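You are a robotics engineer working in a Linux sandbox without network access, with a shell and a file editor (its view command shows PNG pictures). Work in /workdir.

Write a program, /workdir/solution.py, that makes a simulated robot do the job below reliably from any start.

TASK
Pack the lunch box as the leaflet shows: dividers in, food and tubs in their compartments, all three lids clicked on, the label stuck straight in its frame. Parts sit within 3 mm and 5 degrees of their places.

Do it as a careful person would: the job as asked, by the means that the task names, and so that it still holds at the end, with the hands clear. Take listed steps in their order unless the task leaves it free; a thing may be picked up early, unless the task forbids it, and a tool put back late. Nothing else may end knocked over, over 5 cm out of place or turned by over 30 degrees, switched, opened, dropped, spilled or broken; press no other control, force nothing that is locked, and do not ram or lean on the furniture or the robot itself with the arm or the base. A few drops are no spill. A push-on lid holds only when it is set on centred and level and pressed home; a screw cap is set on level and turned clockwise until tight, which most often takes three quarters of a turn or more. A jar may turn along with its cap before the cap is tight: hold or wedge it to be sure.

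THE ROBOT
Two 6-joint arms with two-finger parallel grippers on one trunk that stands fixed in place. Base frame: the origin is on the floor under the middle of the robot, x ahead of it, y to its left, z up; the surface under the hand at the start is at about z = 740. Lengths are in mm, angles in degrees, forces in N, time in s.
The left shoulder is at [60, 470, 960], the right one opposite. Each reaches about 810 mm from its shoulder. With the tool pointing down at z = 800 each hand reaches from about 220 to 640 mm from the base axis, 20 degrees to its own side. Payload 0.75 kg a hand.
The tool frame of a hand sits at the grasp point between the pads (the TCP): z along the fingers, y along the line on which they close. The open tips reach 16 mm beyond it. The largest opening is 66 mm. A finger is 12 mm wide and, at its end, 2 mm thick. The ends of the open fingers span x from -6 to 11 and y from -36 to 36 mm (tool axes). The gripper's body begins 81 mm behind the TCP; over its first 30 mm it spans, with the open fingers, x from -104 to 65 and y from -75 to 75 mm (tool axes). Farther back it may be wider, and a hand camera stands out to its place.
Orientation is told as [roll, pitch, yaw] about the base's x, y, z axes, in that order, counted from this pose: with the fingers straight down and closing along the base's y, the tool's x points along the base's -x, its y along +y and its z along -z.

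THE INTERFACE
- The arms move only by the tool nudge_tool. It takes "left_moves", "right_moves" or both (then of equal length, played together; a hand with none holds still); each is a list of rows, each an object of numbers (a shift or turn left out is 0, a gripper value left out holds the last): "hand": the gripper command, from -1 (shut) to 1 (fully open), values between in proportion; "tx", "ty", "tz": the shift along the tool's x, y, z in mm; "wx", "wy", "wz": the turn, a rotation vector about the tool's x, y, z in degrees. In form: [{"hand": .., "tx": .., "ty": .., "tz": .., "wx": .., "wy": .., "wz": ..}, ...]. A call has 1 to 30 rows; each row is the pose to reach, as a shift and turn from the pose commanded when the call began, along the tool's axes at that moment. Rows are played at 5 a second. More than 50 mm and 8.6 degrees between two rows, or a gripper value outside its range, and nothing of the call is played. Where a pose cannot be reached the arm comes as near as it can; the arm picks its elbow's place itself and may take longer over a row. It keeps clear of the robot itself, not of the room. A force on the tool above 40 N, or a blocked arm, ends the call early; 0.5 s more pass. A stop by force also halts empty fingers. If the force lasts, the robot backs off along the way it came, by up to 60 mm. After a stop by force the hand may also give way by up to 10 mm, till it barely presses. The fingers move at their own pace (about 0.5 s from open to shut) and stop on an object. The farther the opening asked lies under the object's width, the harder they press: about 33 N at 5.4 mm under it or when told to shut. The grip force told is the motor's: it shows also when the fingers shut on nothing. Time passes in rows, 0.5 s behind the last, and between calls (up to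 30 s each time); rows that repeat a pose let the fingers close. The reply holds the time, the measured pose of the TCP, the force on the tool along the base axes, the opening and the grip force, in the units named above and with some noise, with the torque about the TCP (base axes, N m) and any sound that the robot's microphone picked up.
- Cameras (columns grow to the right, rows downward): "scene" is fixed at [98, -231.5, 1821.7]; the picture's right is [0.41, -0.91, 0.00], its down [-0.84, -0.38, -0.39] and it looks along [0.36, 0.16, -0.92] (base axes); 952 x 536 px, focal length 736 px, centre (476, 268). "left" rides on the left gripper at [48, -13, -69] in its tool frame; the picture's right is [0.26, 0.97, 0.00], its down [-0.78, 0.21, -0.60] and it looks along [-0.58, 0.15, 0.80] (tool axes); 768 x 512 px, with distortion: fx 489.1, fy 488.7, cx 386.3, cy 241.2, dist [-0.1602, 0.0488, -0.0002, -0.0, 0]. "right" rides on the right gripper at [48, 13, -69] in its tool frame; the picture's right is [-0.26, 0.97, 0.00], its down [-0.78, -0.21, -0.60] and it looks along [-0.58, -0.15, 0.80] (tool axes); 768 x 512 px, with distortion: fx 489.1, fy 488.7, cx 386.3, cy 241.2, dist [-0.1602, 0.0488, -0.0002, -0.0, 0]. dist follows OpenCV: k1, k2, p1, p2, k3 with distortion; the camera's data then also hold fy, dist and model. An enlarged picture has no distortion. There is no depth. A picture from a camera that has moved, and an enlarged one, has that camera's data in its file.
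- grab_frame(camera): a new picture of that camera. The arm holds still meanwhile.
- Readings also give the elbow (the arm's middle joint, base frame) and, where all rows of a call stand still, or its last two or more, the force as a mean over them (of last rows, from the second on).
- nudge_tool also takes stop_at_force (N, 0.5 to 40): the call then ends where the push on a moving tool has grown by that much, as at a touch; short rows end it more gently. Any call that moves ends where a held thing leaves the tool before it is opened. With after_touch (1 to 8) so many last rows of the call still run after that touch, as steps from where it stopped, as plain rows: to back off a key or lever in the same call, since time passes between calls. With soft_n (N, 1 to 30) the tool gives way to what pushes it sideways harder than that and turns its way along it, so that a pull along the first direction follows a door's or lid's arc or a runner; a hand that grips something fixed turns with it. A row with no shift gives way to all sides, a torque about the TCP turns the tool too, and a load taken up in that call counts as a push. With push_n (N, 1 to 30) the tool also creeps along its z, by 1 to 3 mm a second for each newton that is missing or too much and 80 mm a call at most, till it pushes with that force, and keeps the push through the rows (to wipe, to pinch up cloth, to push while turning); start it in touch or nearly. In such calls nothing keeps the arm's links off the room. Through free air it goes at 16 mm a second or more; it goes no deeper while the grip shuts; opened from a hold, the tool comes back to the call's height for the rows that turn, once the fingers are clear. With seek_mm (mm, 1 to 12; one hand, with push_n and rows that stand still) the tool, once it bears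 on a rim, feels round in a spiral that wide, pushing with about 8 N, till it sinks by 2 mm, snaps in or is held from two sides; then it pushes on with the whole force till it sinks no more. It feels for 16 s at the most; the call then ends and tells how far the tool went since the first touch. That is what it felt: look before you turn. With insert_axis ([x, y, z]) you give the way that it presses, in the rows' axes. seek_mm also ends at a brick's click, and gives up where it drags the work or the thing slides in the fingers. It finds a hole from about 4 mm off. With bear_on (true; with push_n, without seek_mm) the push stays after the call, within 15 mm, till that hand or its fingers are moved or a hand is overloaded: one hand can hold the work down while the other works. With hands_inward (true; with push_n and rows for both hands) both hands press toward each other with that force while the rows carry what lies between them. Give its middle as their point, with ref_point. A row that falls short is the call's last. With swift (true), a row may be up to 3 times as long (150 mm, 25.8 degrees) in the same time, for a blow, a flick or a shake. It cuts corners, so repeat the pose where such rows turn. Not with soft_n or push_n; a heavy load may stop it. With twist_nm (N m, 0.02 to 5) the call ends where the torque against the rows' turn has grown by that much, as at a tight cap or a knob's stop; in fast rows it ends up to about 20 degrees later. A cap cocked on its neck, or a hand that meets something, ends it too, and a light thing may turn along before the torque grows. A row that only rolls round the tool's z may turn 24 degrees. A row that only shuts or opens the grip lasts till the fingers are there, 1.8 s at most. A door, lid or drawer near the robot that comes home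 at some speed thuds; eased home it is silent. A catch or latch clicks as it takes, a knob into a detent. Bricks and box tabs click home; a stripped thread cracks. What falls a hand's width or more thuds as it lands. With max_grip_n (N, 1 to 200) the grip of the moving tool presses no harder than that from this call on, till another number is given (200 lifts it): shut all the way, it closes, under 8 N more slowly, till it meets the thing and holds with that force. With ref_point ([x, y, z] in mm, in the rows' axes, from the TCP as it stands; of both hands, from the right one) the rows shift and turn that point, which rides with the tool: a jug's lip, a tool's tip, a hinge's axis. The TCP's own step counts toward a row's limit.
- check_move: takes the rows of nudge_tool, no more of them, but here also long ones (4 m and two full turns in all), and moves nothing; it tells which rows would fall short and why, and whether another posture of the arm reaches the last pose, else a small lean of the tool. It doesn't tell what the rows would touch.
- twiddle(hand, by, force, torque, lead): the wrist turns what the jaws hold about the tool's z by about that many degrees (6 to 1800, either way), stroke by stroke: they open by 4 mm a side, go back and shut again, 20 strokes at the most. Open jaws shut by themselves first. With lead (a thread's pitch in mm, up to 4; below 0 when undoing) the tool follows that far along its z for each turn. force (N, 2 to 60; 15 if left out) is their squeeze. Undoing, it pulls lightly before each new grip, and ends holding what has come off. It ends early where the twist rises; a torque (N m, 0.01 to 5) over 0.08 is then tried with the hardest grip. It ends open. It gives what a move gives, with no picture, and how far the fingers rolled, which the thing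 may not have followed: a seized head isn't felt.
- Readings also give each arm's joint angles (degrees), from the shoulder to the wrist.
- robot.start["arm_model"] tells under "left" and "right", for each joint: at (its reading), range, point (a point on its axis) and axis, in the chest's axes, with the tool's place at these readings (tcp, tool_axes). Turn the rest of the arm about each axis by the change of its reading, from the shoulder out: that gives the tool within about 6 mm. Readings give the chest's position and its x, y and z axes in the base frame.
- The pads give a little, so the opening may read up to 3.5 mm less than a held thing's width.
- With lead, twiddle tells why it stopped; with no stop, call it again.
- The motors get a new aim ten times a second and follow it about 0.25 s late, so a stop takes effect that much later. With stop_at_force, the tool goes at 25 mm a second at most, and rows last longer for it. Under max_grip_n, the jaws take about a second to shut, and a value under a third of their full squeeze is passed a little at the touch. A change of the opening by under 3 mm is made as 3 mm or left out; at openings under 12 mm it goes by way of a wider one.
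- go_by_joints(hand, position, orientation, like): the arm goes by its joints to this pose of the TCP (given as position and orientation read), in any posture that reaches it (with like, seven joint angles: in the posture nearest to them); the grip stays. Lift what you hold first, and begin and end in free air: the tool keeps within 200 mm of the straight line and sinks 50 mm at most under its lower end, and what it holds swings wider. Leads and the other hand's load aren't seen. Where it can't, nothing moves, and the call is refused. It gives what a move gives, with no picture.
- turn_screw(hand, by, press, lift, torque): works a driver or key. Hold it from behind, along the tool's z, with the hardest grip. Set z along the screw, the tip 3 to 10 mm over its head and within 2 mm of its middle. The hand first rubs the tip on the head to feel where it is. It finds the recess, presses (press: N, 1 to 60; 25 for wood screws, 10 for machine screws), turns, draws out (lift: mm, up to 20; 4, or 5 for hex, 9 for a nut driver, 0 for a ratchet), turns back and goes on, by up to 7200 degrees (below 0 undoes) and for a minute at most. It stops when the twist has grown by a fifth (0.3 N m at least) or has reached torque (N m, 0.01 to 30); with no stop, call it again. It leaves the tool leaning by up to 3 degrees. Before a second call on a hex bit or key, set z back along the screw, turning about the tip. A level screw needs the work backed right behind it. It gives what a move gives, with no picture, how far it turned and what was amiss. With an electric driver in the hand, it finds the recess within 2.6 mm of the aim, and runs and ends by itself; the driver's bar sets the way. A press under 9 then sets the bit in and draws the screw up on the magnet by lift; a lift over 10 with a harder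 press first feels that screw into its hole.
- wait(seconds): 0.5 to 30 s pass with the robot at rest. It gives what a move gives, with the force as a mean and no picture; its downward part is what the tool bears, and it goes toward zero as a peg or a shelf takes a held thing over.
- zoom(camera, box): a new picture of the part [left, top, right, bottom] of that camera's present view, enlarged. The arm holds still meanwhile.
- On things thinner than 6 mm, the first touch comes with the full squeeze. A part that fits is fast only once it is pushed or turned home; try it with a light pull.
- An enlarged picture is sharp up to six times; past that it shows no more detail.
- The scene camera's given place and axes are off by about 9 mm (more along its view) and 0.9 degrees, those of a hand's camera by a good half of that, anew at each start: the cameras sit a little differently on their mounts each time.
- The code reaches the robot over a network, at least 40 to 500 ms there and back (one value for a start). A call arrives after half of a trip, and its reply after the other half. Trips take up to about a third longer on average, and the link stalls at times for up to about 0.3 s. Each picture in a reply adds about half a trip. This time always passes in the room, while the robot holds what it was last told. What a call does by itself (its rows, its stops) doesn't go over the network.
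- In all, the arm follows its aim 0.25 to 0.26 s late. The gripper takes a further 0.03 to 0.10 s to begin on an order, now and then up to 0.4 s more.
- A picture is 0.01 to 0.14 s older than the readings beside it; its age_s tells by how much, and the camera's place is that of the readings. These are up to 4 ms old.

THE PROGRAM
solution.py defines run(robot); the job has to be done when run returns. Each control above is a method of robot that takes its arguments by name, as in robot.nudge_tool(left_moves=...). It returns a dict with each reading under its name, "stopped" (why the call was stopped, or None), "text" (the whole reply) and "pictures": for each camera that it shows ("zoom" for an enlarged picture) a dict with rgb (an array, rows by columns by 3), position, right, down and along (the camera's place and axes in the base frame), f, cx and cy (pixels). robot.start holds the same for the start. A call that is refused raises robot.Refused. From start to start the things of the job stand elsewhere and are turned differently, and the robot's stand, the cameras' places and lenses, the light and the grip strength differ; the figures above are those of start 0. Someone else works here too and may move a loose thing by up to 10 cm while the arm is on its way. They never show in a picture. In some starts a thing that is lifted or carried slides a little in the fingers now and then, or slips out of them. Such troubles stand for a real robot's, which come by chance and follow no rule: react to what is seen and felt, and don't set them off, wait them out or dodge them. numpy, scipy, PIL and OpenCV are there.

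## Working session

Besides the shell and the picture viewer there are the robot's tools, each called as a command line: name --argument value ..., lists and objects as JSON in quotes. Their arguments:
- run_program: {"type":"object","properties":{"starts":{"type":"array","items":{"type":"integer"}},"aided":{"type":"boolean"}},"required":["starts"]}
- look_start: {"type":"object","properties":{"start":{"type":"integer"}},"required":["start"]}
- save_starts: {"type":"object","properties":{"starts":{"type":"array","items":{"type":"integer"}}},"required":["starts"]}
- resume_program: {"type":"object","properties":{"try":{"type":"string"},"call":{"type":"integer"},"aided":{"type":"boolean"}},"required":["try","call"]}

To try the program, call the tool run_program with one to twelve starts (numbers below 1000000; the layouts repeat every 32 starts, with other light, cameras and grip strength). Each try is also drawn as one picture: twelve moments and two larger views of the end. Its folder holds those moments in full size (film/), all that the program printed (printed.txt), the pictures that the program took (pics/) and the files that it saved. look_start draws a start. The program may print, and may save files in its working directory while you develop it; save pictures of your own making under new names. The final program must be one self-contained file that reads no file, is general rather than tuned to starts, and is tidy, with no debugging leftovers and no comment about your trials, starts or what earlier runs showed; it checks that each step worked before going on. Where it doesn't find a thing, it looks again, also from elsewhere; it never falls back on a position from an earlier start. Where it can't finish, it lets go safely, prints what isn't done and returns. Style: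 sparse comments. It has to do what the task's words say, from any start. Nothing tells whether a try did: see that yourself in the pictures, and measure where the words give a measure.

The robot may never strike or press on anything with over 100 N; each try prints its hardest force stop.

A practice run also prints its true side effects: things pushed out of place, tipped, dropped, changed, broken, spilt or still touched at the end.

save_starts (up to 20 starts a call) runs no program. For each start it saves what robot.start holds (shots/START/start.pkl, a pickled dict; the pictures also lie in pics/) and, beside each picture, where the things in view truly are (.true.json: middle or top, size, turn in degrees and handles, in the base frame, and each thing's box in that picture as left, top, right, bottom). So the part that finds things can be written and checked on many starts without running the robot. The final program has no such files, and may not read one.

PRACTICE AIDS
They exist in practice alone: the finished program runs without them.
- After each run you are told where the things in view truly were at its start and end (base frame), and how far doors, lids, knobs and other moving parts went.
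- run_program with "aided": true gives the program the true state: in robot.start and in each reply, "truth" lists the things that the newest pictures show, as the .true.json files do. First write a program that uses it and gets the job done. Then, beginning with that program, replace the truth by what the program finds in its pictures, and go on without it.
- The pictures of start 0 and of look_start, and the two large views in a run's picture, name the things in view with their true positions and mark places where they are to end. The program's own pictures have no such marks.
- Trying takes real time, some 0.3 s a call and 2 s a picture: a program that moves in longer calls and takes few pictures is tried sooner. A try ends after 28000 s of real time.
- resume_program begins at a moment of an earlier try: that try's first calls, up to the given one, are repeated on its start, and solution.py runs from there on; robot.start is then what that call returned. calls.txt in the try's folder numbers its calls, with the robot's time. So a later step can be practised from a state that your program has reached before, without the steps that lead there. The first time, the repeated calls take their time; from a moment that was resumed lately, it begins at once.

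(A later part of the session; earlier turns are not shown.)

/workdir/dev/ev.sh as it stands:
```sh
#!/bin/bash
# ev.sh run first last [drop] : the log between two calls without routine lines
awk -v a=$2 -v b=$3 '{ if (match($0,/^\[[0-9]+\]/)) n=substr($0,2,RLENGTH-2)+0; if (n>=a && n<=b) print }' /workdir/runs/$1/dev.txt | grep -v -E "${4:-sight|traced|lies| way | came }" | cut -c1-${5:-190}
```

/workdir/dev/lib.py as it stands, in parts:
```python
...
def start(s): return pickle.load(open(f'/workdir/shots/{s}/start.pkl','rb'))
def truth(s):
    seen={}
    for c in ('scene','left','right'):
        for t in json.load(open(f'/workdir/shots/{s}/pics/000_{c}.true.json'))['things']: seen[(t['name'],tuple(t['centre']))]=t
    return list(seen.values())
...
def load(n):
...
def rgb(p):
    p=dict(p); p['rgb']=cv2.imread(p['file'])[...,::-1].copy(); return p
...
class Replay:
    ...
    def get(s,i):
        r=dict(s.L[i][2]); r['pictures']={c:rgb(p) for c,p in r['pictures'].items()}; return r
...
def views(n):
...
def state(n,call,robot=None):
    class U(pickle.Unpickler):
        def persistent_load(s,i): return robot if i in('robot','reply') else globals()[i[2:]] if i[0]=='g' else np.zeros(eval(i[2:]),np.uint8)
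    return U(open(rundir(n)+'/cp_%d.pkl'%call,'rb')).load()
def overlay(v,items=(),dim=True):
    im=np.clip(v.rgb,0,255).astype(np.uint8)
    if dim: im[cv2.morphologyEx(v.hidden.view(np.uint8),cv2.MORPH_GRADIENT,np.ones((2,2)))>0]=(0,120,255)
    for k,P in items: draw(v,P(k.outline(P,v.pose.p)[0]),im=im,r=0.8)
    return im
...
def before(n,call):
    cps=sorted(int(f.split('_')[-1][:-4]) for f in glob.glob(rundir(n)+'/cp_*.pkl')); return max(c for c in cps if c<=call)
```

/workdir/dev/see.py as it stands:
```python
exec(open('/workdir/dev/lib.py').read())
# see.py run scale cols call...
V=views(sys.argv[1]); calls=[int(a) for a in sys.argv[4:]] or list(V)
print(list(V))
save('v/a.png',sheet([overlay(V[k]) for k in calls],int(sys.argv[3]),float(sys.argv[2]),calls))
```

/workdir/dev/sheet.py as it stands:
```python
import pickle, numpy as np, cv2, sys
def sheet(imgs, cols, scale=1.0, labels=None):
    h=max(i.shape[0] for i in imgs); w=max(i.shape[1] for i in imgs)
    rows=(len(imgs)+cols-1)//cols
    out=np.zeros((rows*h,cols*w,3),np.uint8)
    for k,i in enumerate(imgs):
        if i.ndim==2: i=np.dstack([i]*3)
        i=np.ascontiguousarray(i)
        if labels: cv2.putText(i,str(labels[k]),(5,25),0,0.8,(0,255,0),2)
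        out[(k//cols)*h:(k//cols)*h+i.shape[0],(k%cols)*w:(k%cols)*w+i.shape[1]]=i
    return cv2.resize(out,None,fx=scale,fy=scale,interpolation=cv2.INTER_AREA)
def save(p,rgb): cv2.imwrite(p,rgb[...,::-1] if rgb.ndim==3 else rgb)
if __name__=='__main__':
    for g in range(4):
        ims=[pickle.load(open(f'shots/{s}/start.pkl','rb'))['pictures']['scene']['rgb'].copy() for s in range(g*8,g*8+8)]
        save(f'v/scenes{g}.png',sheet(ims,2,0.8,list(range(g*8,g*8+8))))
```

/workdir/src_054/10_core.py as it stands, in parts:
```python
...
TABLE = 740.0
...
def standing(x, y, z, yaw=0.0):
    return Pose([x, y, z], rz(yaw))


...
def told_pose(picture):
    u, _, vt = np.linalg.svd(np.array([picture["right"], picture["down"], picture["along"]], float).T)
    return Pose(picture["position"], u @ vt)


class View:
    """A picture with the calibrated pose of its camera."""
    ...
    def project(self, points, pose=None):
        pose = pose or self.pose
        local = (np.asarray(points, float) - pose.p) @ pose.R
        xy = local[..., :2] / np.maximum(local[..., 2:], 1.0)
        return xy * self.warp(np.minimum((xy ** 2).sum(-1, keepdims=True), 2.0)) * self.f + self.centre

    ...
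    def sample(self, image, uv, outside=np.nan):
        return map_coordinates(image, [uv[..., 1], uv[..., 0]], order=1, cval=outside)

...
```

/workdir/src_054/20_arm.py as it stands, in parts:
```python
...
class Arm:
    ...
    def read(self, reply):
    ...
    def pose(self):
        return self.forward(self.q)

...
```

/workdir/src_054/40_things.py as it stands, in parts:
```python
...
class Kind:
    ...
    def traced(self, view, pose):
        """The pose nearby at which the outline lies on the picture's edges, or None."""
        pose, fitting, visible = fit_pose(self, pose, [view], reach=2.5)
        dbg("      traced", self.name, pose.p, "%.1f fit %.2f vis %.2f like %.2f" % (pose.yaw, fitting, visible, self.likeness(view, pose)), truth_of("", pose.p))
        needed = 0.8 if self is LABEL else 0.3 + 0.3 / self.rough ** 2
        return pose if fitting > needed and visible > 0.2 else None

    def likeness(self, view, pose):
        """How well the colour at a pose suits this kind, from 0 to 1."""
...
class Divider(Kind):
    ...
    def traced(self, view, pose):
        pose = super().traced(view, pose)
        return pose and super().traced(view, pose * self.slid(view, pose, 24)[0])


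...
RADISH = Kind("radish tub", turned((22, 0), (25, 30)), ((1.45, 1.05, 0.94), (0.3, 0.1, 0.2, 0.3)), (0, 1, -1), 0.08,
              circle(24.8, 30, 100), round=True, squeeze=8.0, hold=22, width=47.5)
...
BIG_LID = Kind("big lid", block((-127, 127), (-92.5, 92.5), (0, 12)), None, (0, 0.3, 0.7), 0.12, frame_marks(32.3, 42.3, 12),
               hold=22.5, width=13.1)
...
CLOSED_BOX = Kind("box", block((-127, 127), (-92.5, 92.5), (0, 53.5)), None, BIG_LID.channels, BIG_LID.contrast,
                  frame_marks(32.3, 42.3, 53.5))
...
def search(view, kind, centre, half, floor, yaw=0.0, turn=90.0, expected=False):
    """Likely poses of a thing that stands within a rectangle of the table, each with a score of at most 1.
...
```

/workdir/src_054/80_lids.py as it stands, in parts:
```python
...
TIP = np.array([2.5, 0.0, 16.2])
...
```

```bash
cd /workdir && cat > t_rad.py <<'E'
exec(open('/workdir/dev/lib.py').read())
V=views('055_start76')
for k in (61,66,67):
    v=V[k]; c=search(v,RADISH,np.array([448,-43.]),30,TABLE)
    P=standing(447.3,-41.5,TABLE)
    print(k,v.brightness,[(round(s,2),p.p[:2]) for s,p in c[:3]],RADISH.likeness(v,P)); RADISH.traced(v,P)
E
python3 t_rad.py; ls shots | tr '\n' ' '; ls t_*.py | tr '\n' ' '
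```

```text
61 199.4794464111328 [(np.float64(0.14), array([446.5, -41.5])), (np.float64(0.06), array([440.5, -47.5]))] 0.3102216603781572
      traced radish tub [447.24 -41.25 740.  ] -0.0 fit 0.74 vis 1.00 like 0.31 
66 200.1859130859375 [(np.float64(0.19), array([446.5, -41.5]))] 0.28498158698637444
      traced radish tub [447.   -41.59 740.  ] -0.0 fit 1.00 vis 1.00 like 0.30 
67 194.4755401611328 [(np.float64(0.13), array([448., -40.])), (np.float64(0.04), array([440.5, -47.5]))] 0.31815147034753116
      traced radish tub [447.87 -40.59 740.  ] -0.0 fit 0.63 vis 1.00 like 0.33 
0 1 10 11 12 13 14 15 16 17 18 19 2 20 200 201 202 203 204 205 206 207 208 209 21 210 211 212 213 214 215 216 217 218 219 22 220 221 222 223 224 225 226 227 228 229 23 230 231 232 233 234 235 236 237 238 239 24 25 26 27 28 29 3 30 31 37 4 46 5 6 7 8 9 t_fing.py t_fing2.py t_fing3.py t_fing4.py t_rad.py 
```

```bash
cd /workdir && cat > t_exp.py <<'E'
exec(open('/workdir/dev/lib.py').read())
rows=[]
for s in sorted(map(int,os.listdir('shots'))):
    st=start(s); p=st['pictures']['scene']; v=View(p,told_pose(p))
    b=[t for t in truth(s) if 'cream' in t['name']][0]
    pts=np.array([[b['centre'][0]+x,b['centre'][1]+y,TABLE] for x in range(60,220,15) for y in range(200,420,15)])
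    uv=v.project(pts); c=np.median(np.column_stack([v.sample(v.rgb[...,k],uv) for k in range(3)]),0)
    g=v.grey; patch=g[int(uv[:,1].mean())-25:int(uv[:,1].mean())+25,int(uv[:,0].mean())-25:int(uv[:,0].mean())+25]
    noise=np.median(np.abs(patch-cv2.medianBlur(patch,5)))
    rows.append((c.max(),s,c,noise))
for m,s,c,n in sorted(rows,key=lambda r:r[0]): print(s,c.round(),round(float(n),1),end=' | ')
E
python3 t_exp.py; python3 - <<'E'
import cv2,numpy as np
im=cv2.imread('/workdir/runs/055_start76/pics/'+sorted(__import__('os').listdir('/workdir/runs/055_start76/pics'))[-3].replace('json','png')); print(np.median(im[100:200,300:400].reshape(-1,3),0))
E
```

```text
7 [58. 52. 49.] 1.7 | 200 [63. 56. 53.] 2.0 | 207 [65. 61. 56.] 1.0 | 10 [79. 68. 63.] 2.0 | 25 [100.  89.  71.] 1.0 | 233 [145. 122. 112.] 1.7 | 18 [146. 138. 132.] 1.0 | 27 [154. 142. 134.] 0.7 | 218 [154. 141. 130.] 1.3 | 3 [159. 148. 137.] 1.0 | 210 [160. 148. 144.] 0.7 | 30 [160. 144. 132.] 1.0 | 213 [162. 155. 154.] 0.7 | 15 [162. 160. 158.] 1.3 | 4 [163. 153. 142.] 1.3 | 29 [168. 157. 149.] 1.0 | 234 [169. 161. 154.] 1.7 | 9 [170. 154. 142.] 0.7 | 239 [171. 159. 151.] 1.7 | 26 [172. 159. 149.] 1.3 | 46 [172. 163. 156.] 1.7 | 37 [172. 167. 167.] 1.0 | 225 [172. 160. 152.] 1.0 | 209 [173. 156. 140.] 0.7 | 31 [173. 162. 151.] 0.7 | 238 [173. 162. 152.] 1.7 | 237 [173. 160. 151.] 0.7 | 201 [173. 157. 142.] 0.7 | 14 [174. 153. 135.] 1.3 | 24 [176. 162. 144.] 1.3 | 227 [176. 168. 161.] 0.7 | 5 [177. 162. 146.] 0.7 | 226 [177. 153. 138.] 0.7 | 20 [178. 164. 146.] 1.0 | 6 [179. 163. 156.] 0.3 | 22 [180. 172. 161.] 0.7 | 16 [181. 165. 153.] 0.7 | 228 [181. 163. 142.] 1.3 | 8 [181. 166. 150.] 1.3 | 208 [181. 170. 162.] 0.7 | 222 [181. 180. 180.] 1.3 | 13 [182. 177. 171.] 0.7 | 236 [183. 175. 180.] 0.7 | 221 [183.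 172. 160.] 0.7 | 205 [184. 176. 173.] 1.0 | 204 [184. 169. 166.] 0.7 | 232 [186. 168. 156.] 1.0 | 19 [187. 168. 154.] 0.3 | 212 [188. 176. 163.] 0.7 | 0 [189. 171. 158.] 1.0 | 11 [189. 177. 161.] 0.7 | 217 [190. 179. 167.] 0.7 | 224 [191. 171. 159.] 1.3 | 12 [192. 178. 164.] 1.0 | 1 [192. 181. 164.] 0.7 | 220 [193. 179. 168.] 1.0 | 23 [194. 182. 168.] 1.0 | 229 [195. 177. 155.] 0.7 | 214 [195. 190. 192.] 1.0 | 230 [195. 176. 162.] 1.3 | 211 [197. 193. 188.] 1.0 | 17 [197. 183. 172.] 1.7 | 216 [198. 187. 175.] 2.0 | 215 [198. 187. 172.] 1.0 | 219 [200. 188. 177.] 1.3 | 231 [202. 185. 177.] 0.3 | 202 [203. 190. 176.] 0.7 | 223 [204. 177. 160.] 1.3 | 206 [204. 173. 155.] 1.0 | 21 [204. 190. 180.] 1.3 | 235 [206. 182. 163.] 0.7 | 2 [221. 205. 195.] 1.0 | 28 [227. 224. 217.] 1.0 | 203 [231. 212. 200.] 1.7 | [198. 216. 237.]
```

```bash
cd /workdir && grep -n -E "big lid" runs/055_start79/dev.txt | cut -c1-220 | head -12; dev/ev.sh 055_start79 688 722 "lies| way | came |sight" 220 | head -60; python3 dev/see.py 055_start79 0.6 3 1 2>&1 | head -1 | tr ',' '\n' | awk '$1>680 && $1<725' | tr '\n' ' '
```

```text
26:[60]       traced big lid [ 340.04 -543.79  740.  ] -86.6 fit 1.00 vis 1.00 like 1.00 [([531.0, -526.0, 815.0], -59.0, 0)]
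713:[695]       traced big lid [ 284.33 -452.76  740.  ] -86.7 fit 0.61 vis 0.81 like 1.00 [([319.0, -332.0, 759.0], 16.0, 0)]
714:[695] big lid right boxed cost 4.6 lean 10 [ 351.04 -248.82  781.5 ] [-12.05  15.35 136.86  -6.    35.42 -12.46] [ 23.69  19.05 116.68   3.38  51.61  18.39]
716:[697]    mishap the big lid isn't where it was
740:[700]       traced big lid [ 393.94 -456.37  740.  ] -176.6 fit 0.60 vis 0.58 like 1.00 [([422.0, -350.0, 758.0], -105.0, 0)]
741:[701] big lid right boxed cost 4.9 lean 10 [ 351.04 -248.82  781.5 ] [ -6.53  13.84 139.9   18.79  27.48  61.12] [ 23.69  19.05 116.68   3.38  51.61  18.39]
744:[704]    mishap the big lid isn't where it was
768:[707]       traced big lid [ 393.74 -456.32  740.  ] -176.5 fit 0.73 vis 0.60 like 1.00 [([422.0, -350.0, 758.0], -105.0, 0)]
769:[708] big lid right boxed cost 4.9 lean 10 [ 351.04 -248.82  781.5 ] [ -6.55  13.83 139.92  18.78  27.48  61.01] [ 23.69  19.05 116.68   3.38  51.61  18.39]
799:[717] big lid right boxed cost 4.9 lean 10 [ 351.04 -248.82  781.5 ] [ -6.55  13.83 139.92  18.78  27.48  61.01] [ 23.69  19.05 116.68   3.38  51.61  18.39]
829:[726] big lid right boxed cost 4.9 lean 10 [ 351.04 -248.82  781.5 ] [ -6.55  13.83 139.92  18.78  27.48  61.01] [ 23.69  19.05 116.68   3.38  51.61  18.39]
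859:[735] big lid right boxed cost 4.9 lean 10 [ 351.05 -248.82  781.5 ] [ -6.55  13.83 139.92  18.78  27.48  61.01] [ 23.69  19.05 116.68   3.38  51.61  18.39]
[688]       press 10 [-1.24 -0.66 -0.2  -0.02  0.2  -0.08] [-0.2 -0.4 15.3]
   <call 689 t=1292.8> None ['heard: snap']
[689]       press 15 [-1.74 -0.54 -1.16 -0.03  0.42 -0.18] [ 1.1  1.  16. ]
[693]       traced croquette [ 391.61 -168.68  744.  ] -88.2 fit 1.01 vis 0.82 like 0.83 [([401.0, -170.0, 759.0], -88.0, 0)]
[693]       traced rib [ 393.78 -247.23  744.  ] -88.1 fit 0.98 vis 1.00 like 0.82 [([403.0, -249.0, 758.0], -88.0, 0)]
[693]       traced chicken bite [ 413.45 -307.79  744.  ] 0.0 fit 0.94 vis 0.79 like 0.89 [([422.0, -309.0, 758.0], -154.0, 0)]
[693]       traced chicken bite [ 413.42 -348.2   744.  ] 0.0 fit 0.90 vis 0.80 like 0.91 [([422.0, -350.0, 758.0], -105.0, 0)]
[693]       traced chicken bite [ 376.97 -329.64  744.  ] -0.0 fit 1.01 vis 0.77 like 0.93 [([386.0, -331.0, 758.0], -138.0, 0)]
[693]       traced rice roll [ 286.39 -171.4   744.  ] 0.0 fit 0.98 vis 0.71 like 0.79 [([296.0, -173.0, 755.0], -108.0, 0)]
[693]       traced rice roll [ 326.56 -169.09  744.  ] 0.0 fit 1.00 vis 0.80 like 0.69 [([336.0, -171.0, 755.0], -114.0, 0)]
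[693]       traced closed tub [ 308.17 -248.68  744.  ] 0.0 fit 1.00 vis 1.00 like 1.00 [([317.0, -250.0, 759.0], 30.0, 0)]
[693]       traced closed tub [ 310.46 -330.87  744.  ] -0.0 fit 1.00 vis 1.00 like 1.00 [([319.0, -332.0, 759.0], 16.0, 0)]
== checkpoint 693 t 1299.4
[695]       traced big lid [ 284.33 -452.76  740.  ] -86.7 fit 0.61 vis 0.81 like 1.00 [([319.0, -332.0, 759.0], 16.0, 0)]
[695] big lid right boxed cost 4.6 lean 10 [ 351.04 -248.82  781.5 ] [-12.05  15.35 136.86  -6.    35.42 -12.46] [ 23.69  19.05 116.68   3.38  51.61  18.39]
[697]    mishap the big lid isn't where it was
[699]       traced croquette [ 391.59 -168.64  744.  ] -87.9 fit 1.01 vis 0.82 like 0.84 [([401.0, -170.0, 759.0], -88.0, 0)]
[699]       traced rib [ 393.77 -247.22  744.  ] -88.2 fit 0.98 vis 1.00 like 0.84 [([403.0, -249.0, 758.0], -88.0, 0)]
[699]       traced chicken bite [ 413.44 -307.85  744.  ] 0.0 fit 0.94 vis 0.79 like 0.90 [([422.0, -309.0, 758.0], -154.0, 0)]
[699]       traced chicken bite [ 413.44 -348.23  744.  ] 0.0 fit 0.93 vis 0.78 like 0.90 [([422.0, -350.0, 758.0], -105.0, 0)]
[699]       traced chicken bite [ 377.   -329.61  744.  ] -0.0 fit 1.00 vis 0.77 like 0.93 [([386.0, -331.0, 758.0], -138.0, 0)]
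[699]       traced rice roll [ 286.39 -171.4   744.  ] 0.0 fit 0.98 vis 0.71 like 0.79 [([296.0, -173.0, 755.0], -108.0, 0)]
[699]       traced rice roll [ 326.56 -169.09  744.  ] 0.0 fit 1.00 vis 0.80 like 0.68 [([336.0, -171.0, 755.0], -114.0, 0)]
[699]       traced closed tub [ 308.17 -248.67  744.  ] 0.0 fit 0.98 vis 1.00 like 1.00 [([317.0, -250.0, 759.0], 30.0, 0)]
[699]       traced closed tub [ 310.44 -330.87  744.  ] -0.0 fit 0.98 vis 1.00 like 1.00 [([319.0, -332.0, 759.0], 16.0, 0)]
== checkpoint 699 t 1319.1
[700]       traced big lid [ 393.94 -456.37  740.  ] -176.6 fit 0.60 vis 0.58 like 1.00 [([422.0, -350.0, 758.0], -105.0, 0)]
[701] big lid right boxed cost 4.9 lean 10 [ 351.04 -248.82  781.5 ] [ -6.53  13.84 139.9   18.79  27.48  61.12] [ 23.69  19.05 116.68   3.38  51.61  18.39]
[704]    mishap the big lid isn't where it was
[706]       traced croquette [ 391.59 -168.61  744.  ] -88.0 fit 1.01 vis 0.82 like 0.82 [([401.0, -170.0, 759.0], -88.0, 0)]
[706]       traced rib [ 393.78 -247.23  744.  ] -88.2 fit 0.98 vis 1.00 like 0.81 [([403.0, -249.0, 758.0], -88.0, 0)]
[706]       traced chicken bite [ 413.42 -307.82  744.  ] 0.0 fit 0.93 vis 0.79 like 0.90 [([422.0, -309.0, 758.0], -154.0, 0)]
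[706]       traced chicken bite [ 413.44 -348.23  744.  ] 0.0 fit 0.93 vis 0.78 like 0.91 [([422.0, -350.0, 758.0], -105.0, 0)]
[706]       traced chicken bite [ 376.94 -329.6   744.  ] -0.0 fit 1.01 vis 0.77 like 0.93 [([386.0, -331.0, 758.0], -138.0, 0)]
[706]       traced rice roll [ 286.38 -171.39  744.  ] 0.0 fit 0.98 vis 0.71 like 0.79 [([296.0, -173.0, 755.0], -108.0, 0)]
[706]       traced rice roll [ 326.56 -169.09  744.  ] 0.0 fit 1.00 vis 0.80 like 0.68 [([336.0, -171.0, 755.0], -114.0, 0)]
[706]       traced closed tub [ 308.17 -248.66  744.  ] 0.0 fit 1.00 vis 1.00 like 1.00 [([317.0, -250.0, 759.0], 30.0, 0)]
[706]       traced closed tub [ 310.44 -330.88  744.  ] -0.0 fit 0.99 vis 1.00 like 1.00 [([319.0, -332.0, 759.0], 16.0, 0)]
== checkpoint 706 t 1343.8
[707]       traced big lid [ 393.74 -456.32  740.  ] -176.5 fit 0.73 vis 0.60 like 1.00 [([422.0, -350.0, 758.0], -105.0, 0)]
[708] big lid right boxed cost 4.9 lean 10 [ 351.04 -248.82  781.5 ] [ -6.55  13.83 139.92  18.78  27.48  61.01] [ 23.69  19.05 116.68   3.38  51.61  18.39]
[711]    spot [0. 0. 0.]
   <call 713 t=1367.9> stopped in row 9 (right hand): the force on the tool passed its limit at 47 N (the readings are from after the stop); the commanded pose is now the measured one []
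[713]       lower [ 1.04 -3.12 14.3   0.44 -0.43 -0.23] [-1.5 -0.8  5.1]
[716]       traced croquette [ 391.57 -168.68  744.  ] -88.1 fit 1.00 vis 0.82 like 0.83 [([401.0, -170.0, 759.0], -88.0, 0)]
[716]       traced rib [ 393.79 -247.22  744.  ] -88.0 fit 0.98 vis 1.00 like 0.81 [([403.0, -249.0, 758.0], -88.0, 0)]
[716]       traced chicken bite [ 413.44 -307.85  744.  ] 0.0 fit 0.94 vis 0.79 like 0.89 [([422.0, -309.0, 758.0], -154.0, 0)]
[716]       traced chicken bite [ 413.45 -348.2   744.  ] 0.0 fit 0.90 vis 0.80 like 0.90 [([422.0, -350.0, 758.0], -105.0, 0)]
[716]       traced chicken bite [ 377.01 -329.6   744.  ] 0.0 fit 1.01 vis 0.77 like 0.94 [([386.0, -331.0, 758.0], -138.0, 0)]
[716]       traced rice roll [ 286.39 -171.4   744.  ] 0.0 fit 0.98 vis 0.71 like 0.77 [([296.0, -173.0, 755.0], -108.0, 0)]
[716]       traced rice roll [ 326.56 -169.09  744.  ] 0.0 fit 1.00 vis 0.80 like 0.69 [([336.0, -171.0, 755.0], -114.0, 0)]
[716]       traced closed tub [ 308.18 -248.68  744.  ] 0.0 fit 0.99 vis 1.00 like 1.00 [([317.0, -250.0, 759.0], 30.0, 0)]
[716]       traced closed tub [ 310.45 -330.88  744.  ] -0.0 fit 0.99 vis 1.00 like 1.00 [([319.0, -332.0, 759.0], 16.0, 0)]
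== checkpoint 716 t 1374.1
[717] big lid right boxed cost 4.9 lean 10 [ 351.04 -248.82  781.5 ] [ -6.55  13.83 139.92  18.78  27.48  61.01] [ 23.69  19.05 116.68   3.38  51.61  18.39]
[720]    spot [0. 0. 0.]
   <call 722 t=1385.6> stopped in row 8 (right hand): the force on the tool passed its limit at 48 N (the readings are from after the stop); the commanded pose is now the measured one []
[722]       lower [ 0.36 -2.92 14.24  0.01 -0.44 -0.33] [-0.8 -0.6  4.3]
 681  693  694  695  697  699  700  701  704  706  707  708  711  716  717  720 
```

```bash
cd /workdir && cat > t_l79.py <<'E'
exec(open('/workdir/dev/lib.py').read())
V=views('055_start79')
P=standing(340.04,-543.79,TABLE,-86.6)
ims=[overlay(V[k],[(BIG_LID,P)] if k<696 else []) for k in (60,694,695,697,700,707)]
save('v/a.png',sheet(ims,3,0.62,[60,694,695,697,700,707]))
E
python3 t_l79.py; sed -n 709,713p runs/055_start79/dev.txt | cut -c1-200
```

```text
[693]    lies closed tub True [-0.96  0.14] 45.0 ('true', array([-0.8,  0. , 11.5]), 43, 0)
[693]       traced closed tub [ 310.46 -330.87  744.  ] -0.0 fit 1.00 vis 1.00 like 1.00 [([319.0, -332.0, 759.0], 16.0, 0)]
[693]    lies closed tub True [1.25 0.84] 30.0 ('true', array([ 1.2,  0.5, 11.5]), 42, 0)
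== checkpoint 693 t 1299.4
[695]       traced big lid [ 284.33 -452.76  740.  ] -86.7 fit 0.61 vis 0.81 like 1.00 [([319.0, -332.0, 759.0], 16.0, 0)]
```

View /workdir/v/a.png

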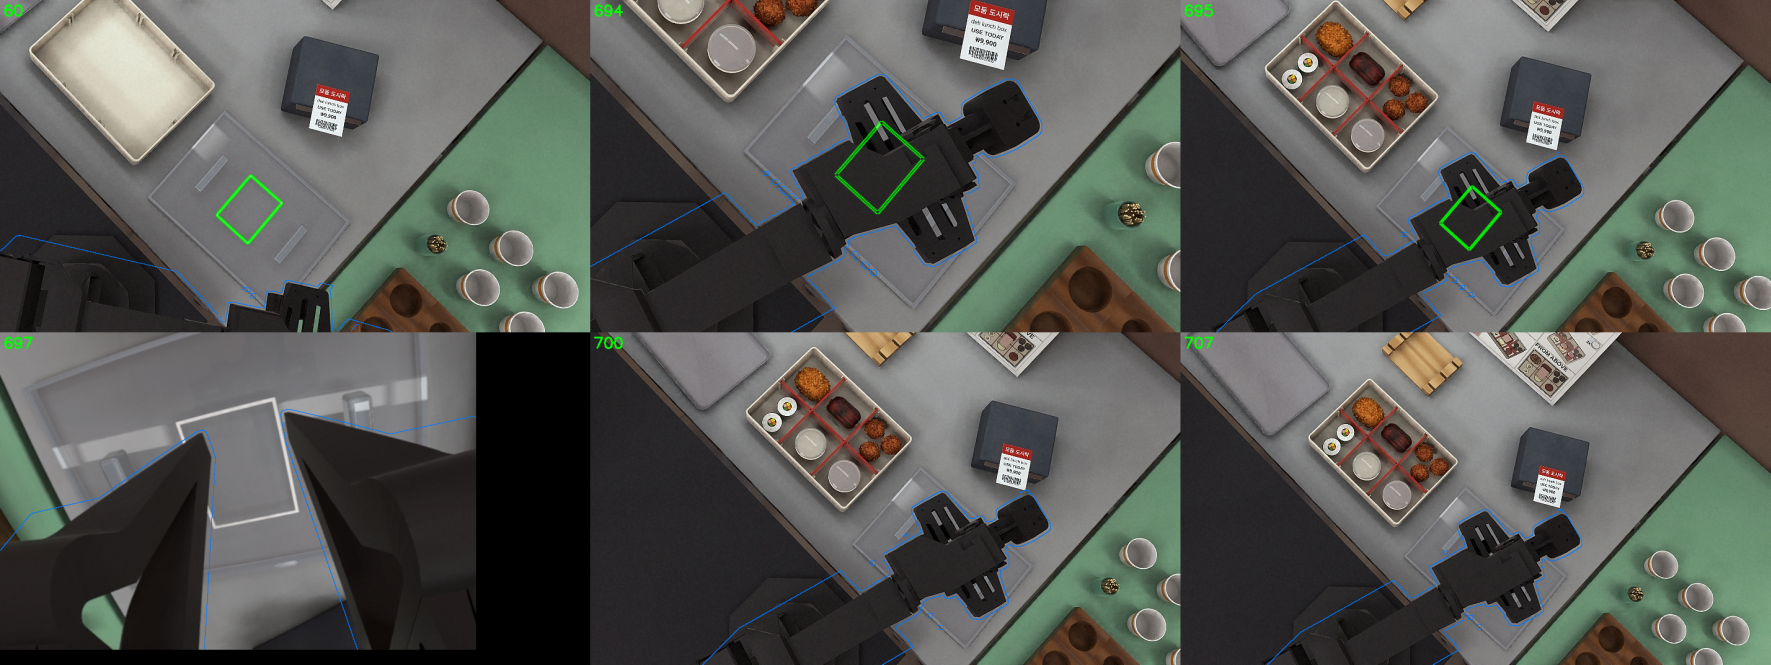

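```bash
cd /workdir && grep -n "label plan" runs/055_start40/dev.txt; awk '/label plan/{f=1} f' runs/055_start40/dev.txt | grep -v -E " way | came " | cut -c1-200 | head -70
```

```text
758:[815] label plan (np.float64(1.895247916699168), 5) (35, 55)
[815] label plan (np.float64(1.895247916699168), 5) (35, 55)
[819]    label [-1.64 -0.1   1.74 -0.26 -0.32 -0.1 ] fit 0.99 vis 0.75 [([486.0, -458.0, 815.0], -79.0, 0)]
[825]    pinch [-1.7   0.39 -2.49 -0.08  0.68  0.  ] 19.2 [([486.0, -458.0, 816.0], -79.0, 0)]
[827]    pinched [-0.1   0.5   1.19 -0.04  0.04  0.03] 0.0 [([490.0, -457.0, 822.0], -79.0, 0)]
[833]       frame [-0.28  0.21  0.06] 0.0 fit 1.00 vis 0.59
[838]       frame [-0.25  0.02 -1.03] -0.3 fit 0.75 vis 0.57
[838]       band [1.14 4.58 0.  ] -0.0 tilt 4 fit 1.00 vis 0.78 [([363.0, -160.0, 809.0], -11.0, 29)] [([360.0, -170.0, 765.0], -11.0, 0)]
[843]       frame [ 0.25 -0.01  1.02] 0.3 fit 0.52 vis 0.57
[843]       band [-0.65  0.55  0.  ] -0.4 tilt 10 fit 1.00 vis 0.78 [([361.0, -163.0, 810.0], -11.0, 27)] [([357.0, -174.0, 765.0], -11.0, 0)]
[845]       frame [-0. -0. -0.] 0.0 fit 0.58 vis 0.52
[845]       band [0.89 0.39 0.  ] 0.3 tilt 3 fit 1.00 vis 0.79 [([362.0, -165.0, 804.0], -10.0, 1)] [([357.0, -174.0, 765.0], -11.0, 0)]
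[854]       sight box [ 357.58 -172.52  740.  ] -11.1 score 1 fit 1.00 vis 1.00 [([357.0, -174.0, 765.0], -11.0, 0)]
[854]       frame [ 0.1   0.01 -0.27] -0.0 fit 0.99 vis 1.00
[854]       band [3.91 5.33 0.  ] 0.6 tilt 1 fit 1.00 vis 1.00 [([362.0, -169.0, 793.0], -10.0, 0)] [([357.0, -174.0, 765.0], -11.0, 0)]
FAILED the label doesn't lie straight in its frame
Traceback (most recent call last):
  File "solution.py", line 2524, in run
    c.stick()
    ~~~~~~~^^
  File "solution.py", line 2446, in stick
    raise Failed("the label doesn't lie straight in its frame")
<run_path>.Failed: the label doesn't lie straight in its frame
real 1781 s, cpu 156 s, sim 1447.7
```

```bash
cd /workdir && cat runs/05[0-5]*/dev.txt runs/04[3-9]*/dev.txt | grep "traced big lid" | sed -E 's/.*\] +[-0-9.]+ (fit [0-9.]+ vis [0-9.]+).*/\1/' | awk '{print int($2*10)/10, int($4*5)/5}' | sort | uniq -c | tr '\n' ';'; echo; for f in runs/05[0-5]*/dev.txt runs/04[3-9]*/dev.txt; do awk -v f=$f '/ boxed cost| relay cost/{w=$2" "$3} /spot \[0\. 0\. 0\.\]/{print f, w}' $f; done | sort | uniq -c
```

```text
      1 0.2 1;      1 0.4 0.6;      1 0.5 1;      1 0.6 0.4;      3 0.6 0.6;      1 0.6 0.8;      3 0.7 0.4;      2 0.7 0.6;      2 0.7 1;      2 0.8 0.4;      1 0.8 0.6;      1 0.8 1;      6 0.9 0.2;      5 0.9 0.4;      4 0.9 0.6;      8 0.9 1;      2 1 0.2;     18 1 0.4;      7 1 0.6;    142 1 1;
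      1 runs/043_start12/dev.txt tub lid
      1 runs/043_start6/dev.txt radish tub
      1 runs/043_start9/dev.txt tub lid
      1 runs/045_start11/dev.txt tub lid
      1 runs/045_start18/dev.txt tub lid
      1 runs/045_start21/dev.txt tub lid
      1 runs/046_start21/dev.txt short divider
      1 runs/051_start10/dev.txt tub lid
      1 runs/051_start18/dev.txt tub lid
      1 runs/051_start21/dev.txt tub lid
      1 runs/051_start22/dev.txt tub lid
      1 runs/051_start25/dev.txt tub lid
      1 runs/055_start66/dev.txt tub lid
      1 runs/055_start73/dev.txt tub lid
     14 runs/055_start79/dev.txt big lid
      1 runs/055_start79/dev.txt tub lid
      1 runs/055_start80/dev.txt tub lid
      1 runs/055_start81/dev.txt tub lid
```

```bash
cd /workdir && cat > t_l40.py <<'E'
exec(open('/workdir/dev/lib.py').read())
V=views('055_start40'); L=load('055_start40')
R=Replay('055_start40'); c=state('055_start40',before('055_start40',830),R)
for k in range(828,852):
    n,kw,r=L[k]; a=c.right; a.read(r)
    print(k,n,r['time_s'],len(kw.get('right_moves',[])),a.pose(TIP),a.force,a.q)
ks=[833,838,843,845]
save('v/a.png',sheet([overlay(V[k],[(CLOSED_BOX,c.box.pose)]) for k in ks],2,0.9,ks))
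print(c.box.pose.p,c.box.pose.yaw)
E
python3 t_l40.py; ls runs/055_start40/film
```

```text
828 nudge_tool 1396.4 9 [ 463.06 -461.03  845.96] [ 2.8 -1.4 -5. ] [-13.89  13.32 142.19 -61.67 -39.11 123.8 ]
829 nudge_tool 1398.8 9 [ 494.87 -485.8   890.37] [-0.7  0.1 -3.8] [ -3.26   3.2  135.33 -39.97  -8.77  99.83]
830 go_by_joints 1400.0 0 [ 484.02 -457.6   886.32] [-1.7 -1.1 -3.6] [  4.47   2.19 130.38 -21.86   9.49  79.4 ]
831 nudge_tool 1402.4 9 [ 404.39 -277.94  885.09] [-5.  -2.4  0.7] [ 21.43   5.61 119.06  21.07  42.31  31.12]
832 nudge_tool 1405.2 11 [ 360.39 -168.47  850.64] [1.9 0.4 2.9] [ 30.2   18.3  114.21  45.27  46.99   2.55]
00_0s.png
01_32s.png
02_93s.png
03_166s.png
04_241s.png
05_336s.png
06_514s.png
07_720s.png
08_889s.png
09_1042s.png
10_1290s.png
11_1448s.pngTraceback (most recent call last):
  File "/workdir/t_l40.py", line 5, in <module>
    n,kw,r=L[k]; a=c.right; a.read(r)
                            ~~~~~~^^^
  File "<string>", line 380, in read
KeyError: 'right_orientation'
```

```bash
cd /workdir && sed -i "s/a=c.right; a.read(r)/a=c.right\n    if 'right_orientation' not in r: print(k,n); continue\n    a.read(r)/" t_l40.py && python3 t_l40.py
```

```text
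828 nudge_tool 1396.4 9 [ 463.06 -461.03  845.96] [ 2.8 -1.4 -5. ] [-13.89  13.32 142.19 -61.67 -39.11 123.8 ]
829 nudge_tool 1398.8 9 [ 494.87 -485.8   890.37] [-0.7  0.1 -3.8] [ -3.26   3.2  135.33 -39.97  -8.77  99.83]
830 go_by_joints 1400.0 0 [ 484.02 -457.6   886.32] [-1.7 -1.1 -3.6] [  4.47   2.19 130.38 -21.86   9.49  79.4 ]
831 nudge_tool 1402.4 9 [ 404.39 -277.94  885.09] [-5.  -2.4  0.7] [ 21.43   5.61 119.06  21.07  42.31  31.12]
832 nudge_tool 1405.2 11 [ 360.39 -168.47  850.64] [1.9 0.4 2.9] [ 30.2   18.3  114.21  45.27  46.99   2.55]
833 grab_frame
834 nudge_tool 1406.9 4 [ 360.46 -166.97  839.99] [0.  0.3 2.1] [ 30.22  19.83 114.67  47.41  45.75  -0.21]
835 nudge_tool 1409.3 9 [ 358.64 -181.74  819.97] [1.7 0.7 2.1] [ 28.08  21.64 117.36  51.03  44.48  -7.2 ]
836 nudge_tool 1410.1 1 [ 357.85 -182.56  818.72] [ 4.8  1.8 -3.6] [ 28.05  21.69 117.58  51.11  44.34  -7.29]
837 nudge_tool 1410.9 1 [ 357.27 -182.34  821.27] [ 6.3  4.2 -3.3] [ 28.07  21.14 117.99  51.53  44.18  -7.44]
838 grab_frame
839 nudge_tool 1412.2 2 [ 355.96 -183.88  822.46] [ 6.8  4.6 -5.2] [ 27.96  20.78 118.25  51.2   44.39  -7.41]
840 nudge_tool 1413.0 1 [ 354.49 -184.88  823.66] [ 6.6  5.3 -4.9] [ 27.91  20.26 118.95  51.72  44.1   -7.73]
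841 nudge_tool 1413.8 1 [ 354.18 -185.34  824.57] [-4.3 -3.2  0.2] [ 27.87  20.11 118.89  51.34  44.33  -7.54]
842 nudge_tool 1414.6 1 [ 355.52 -185.32  823.01] [-4.6 -2.7  1.5] [ 27.86  20.42 118.7   51.34  44.12  -7.59]
843 grab_frame
844 nudge_tool 1418.3 14 [ 356.61 -189.36  809.64] [2.3 1.1 2.5] [ 27.27  22.32 119.07  52.88  43.14 -10.81]
845 grab_frame
846 nudge_tool 1419.7 1 [ 356.19 -190.16  808.5 ] [ 0.7 -0.4  2.6] [ 27.2   22.43 119.15  52.86  43.12 -10.9 ]
847 nudge_tool 1424.0 19 [ 352.69 -206.26  844.56] [-0.7 -1.1 -4.7] [ 24.95  15.91 120.35  47.65  47.66  -6.06]
848 nudge_tool 1428.2 18 [ 353.95 -145.32  813.34] [0.1 0.7 2. ] [49.69 28.53 95.35 -5.03 56.78  2.24]
849 nudge_tool 1429.6 4 [ 354.11 -141.74  800.07] [1.  2.1 2.3] [49.74 30.08 95.64 -4.43 54.42  1.82]
850 nudge_tool 1436.3 30 [ 371.04 -172.55  794.14] [-4.1 -5.4  8.3] [45.34 29.58 98.   -4.36 53.26 -2.96]
851 nudge_tool 1441.7 24 [ 366.09 -196.1   796.26] [-0.5 -1.5 -2.6] [ 43.49  26.62 102.89  -4.42  51.63  -4.68]
[ 361.83 -167.54  740.  ] -10.855821403531955
```

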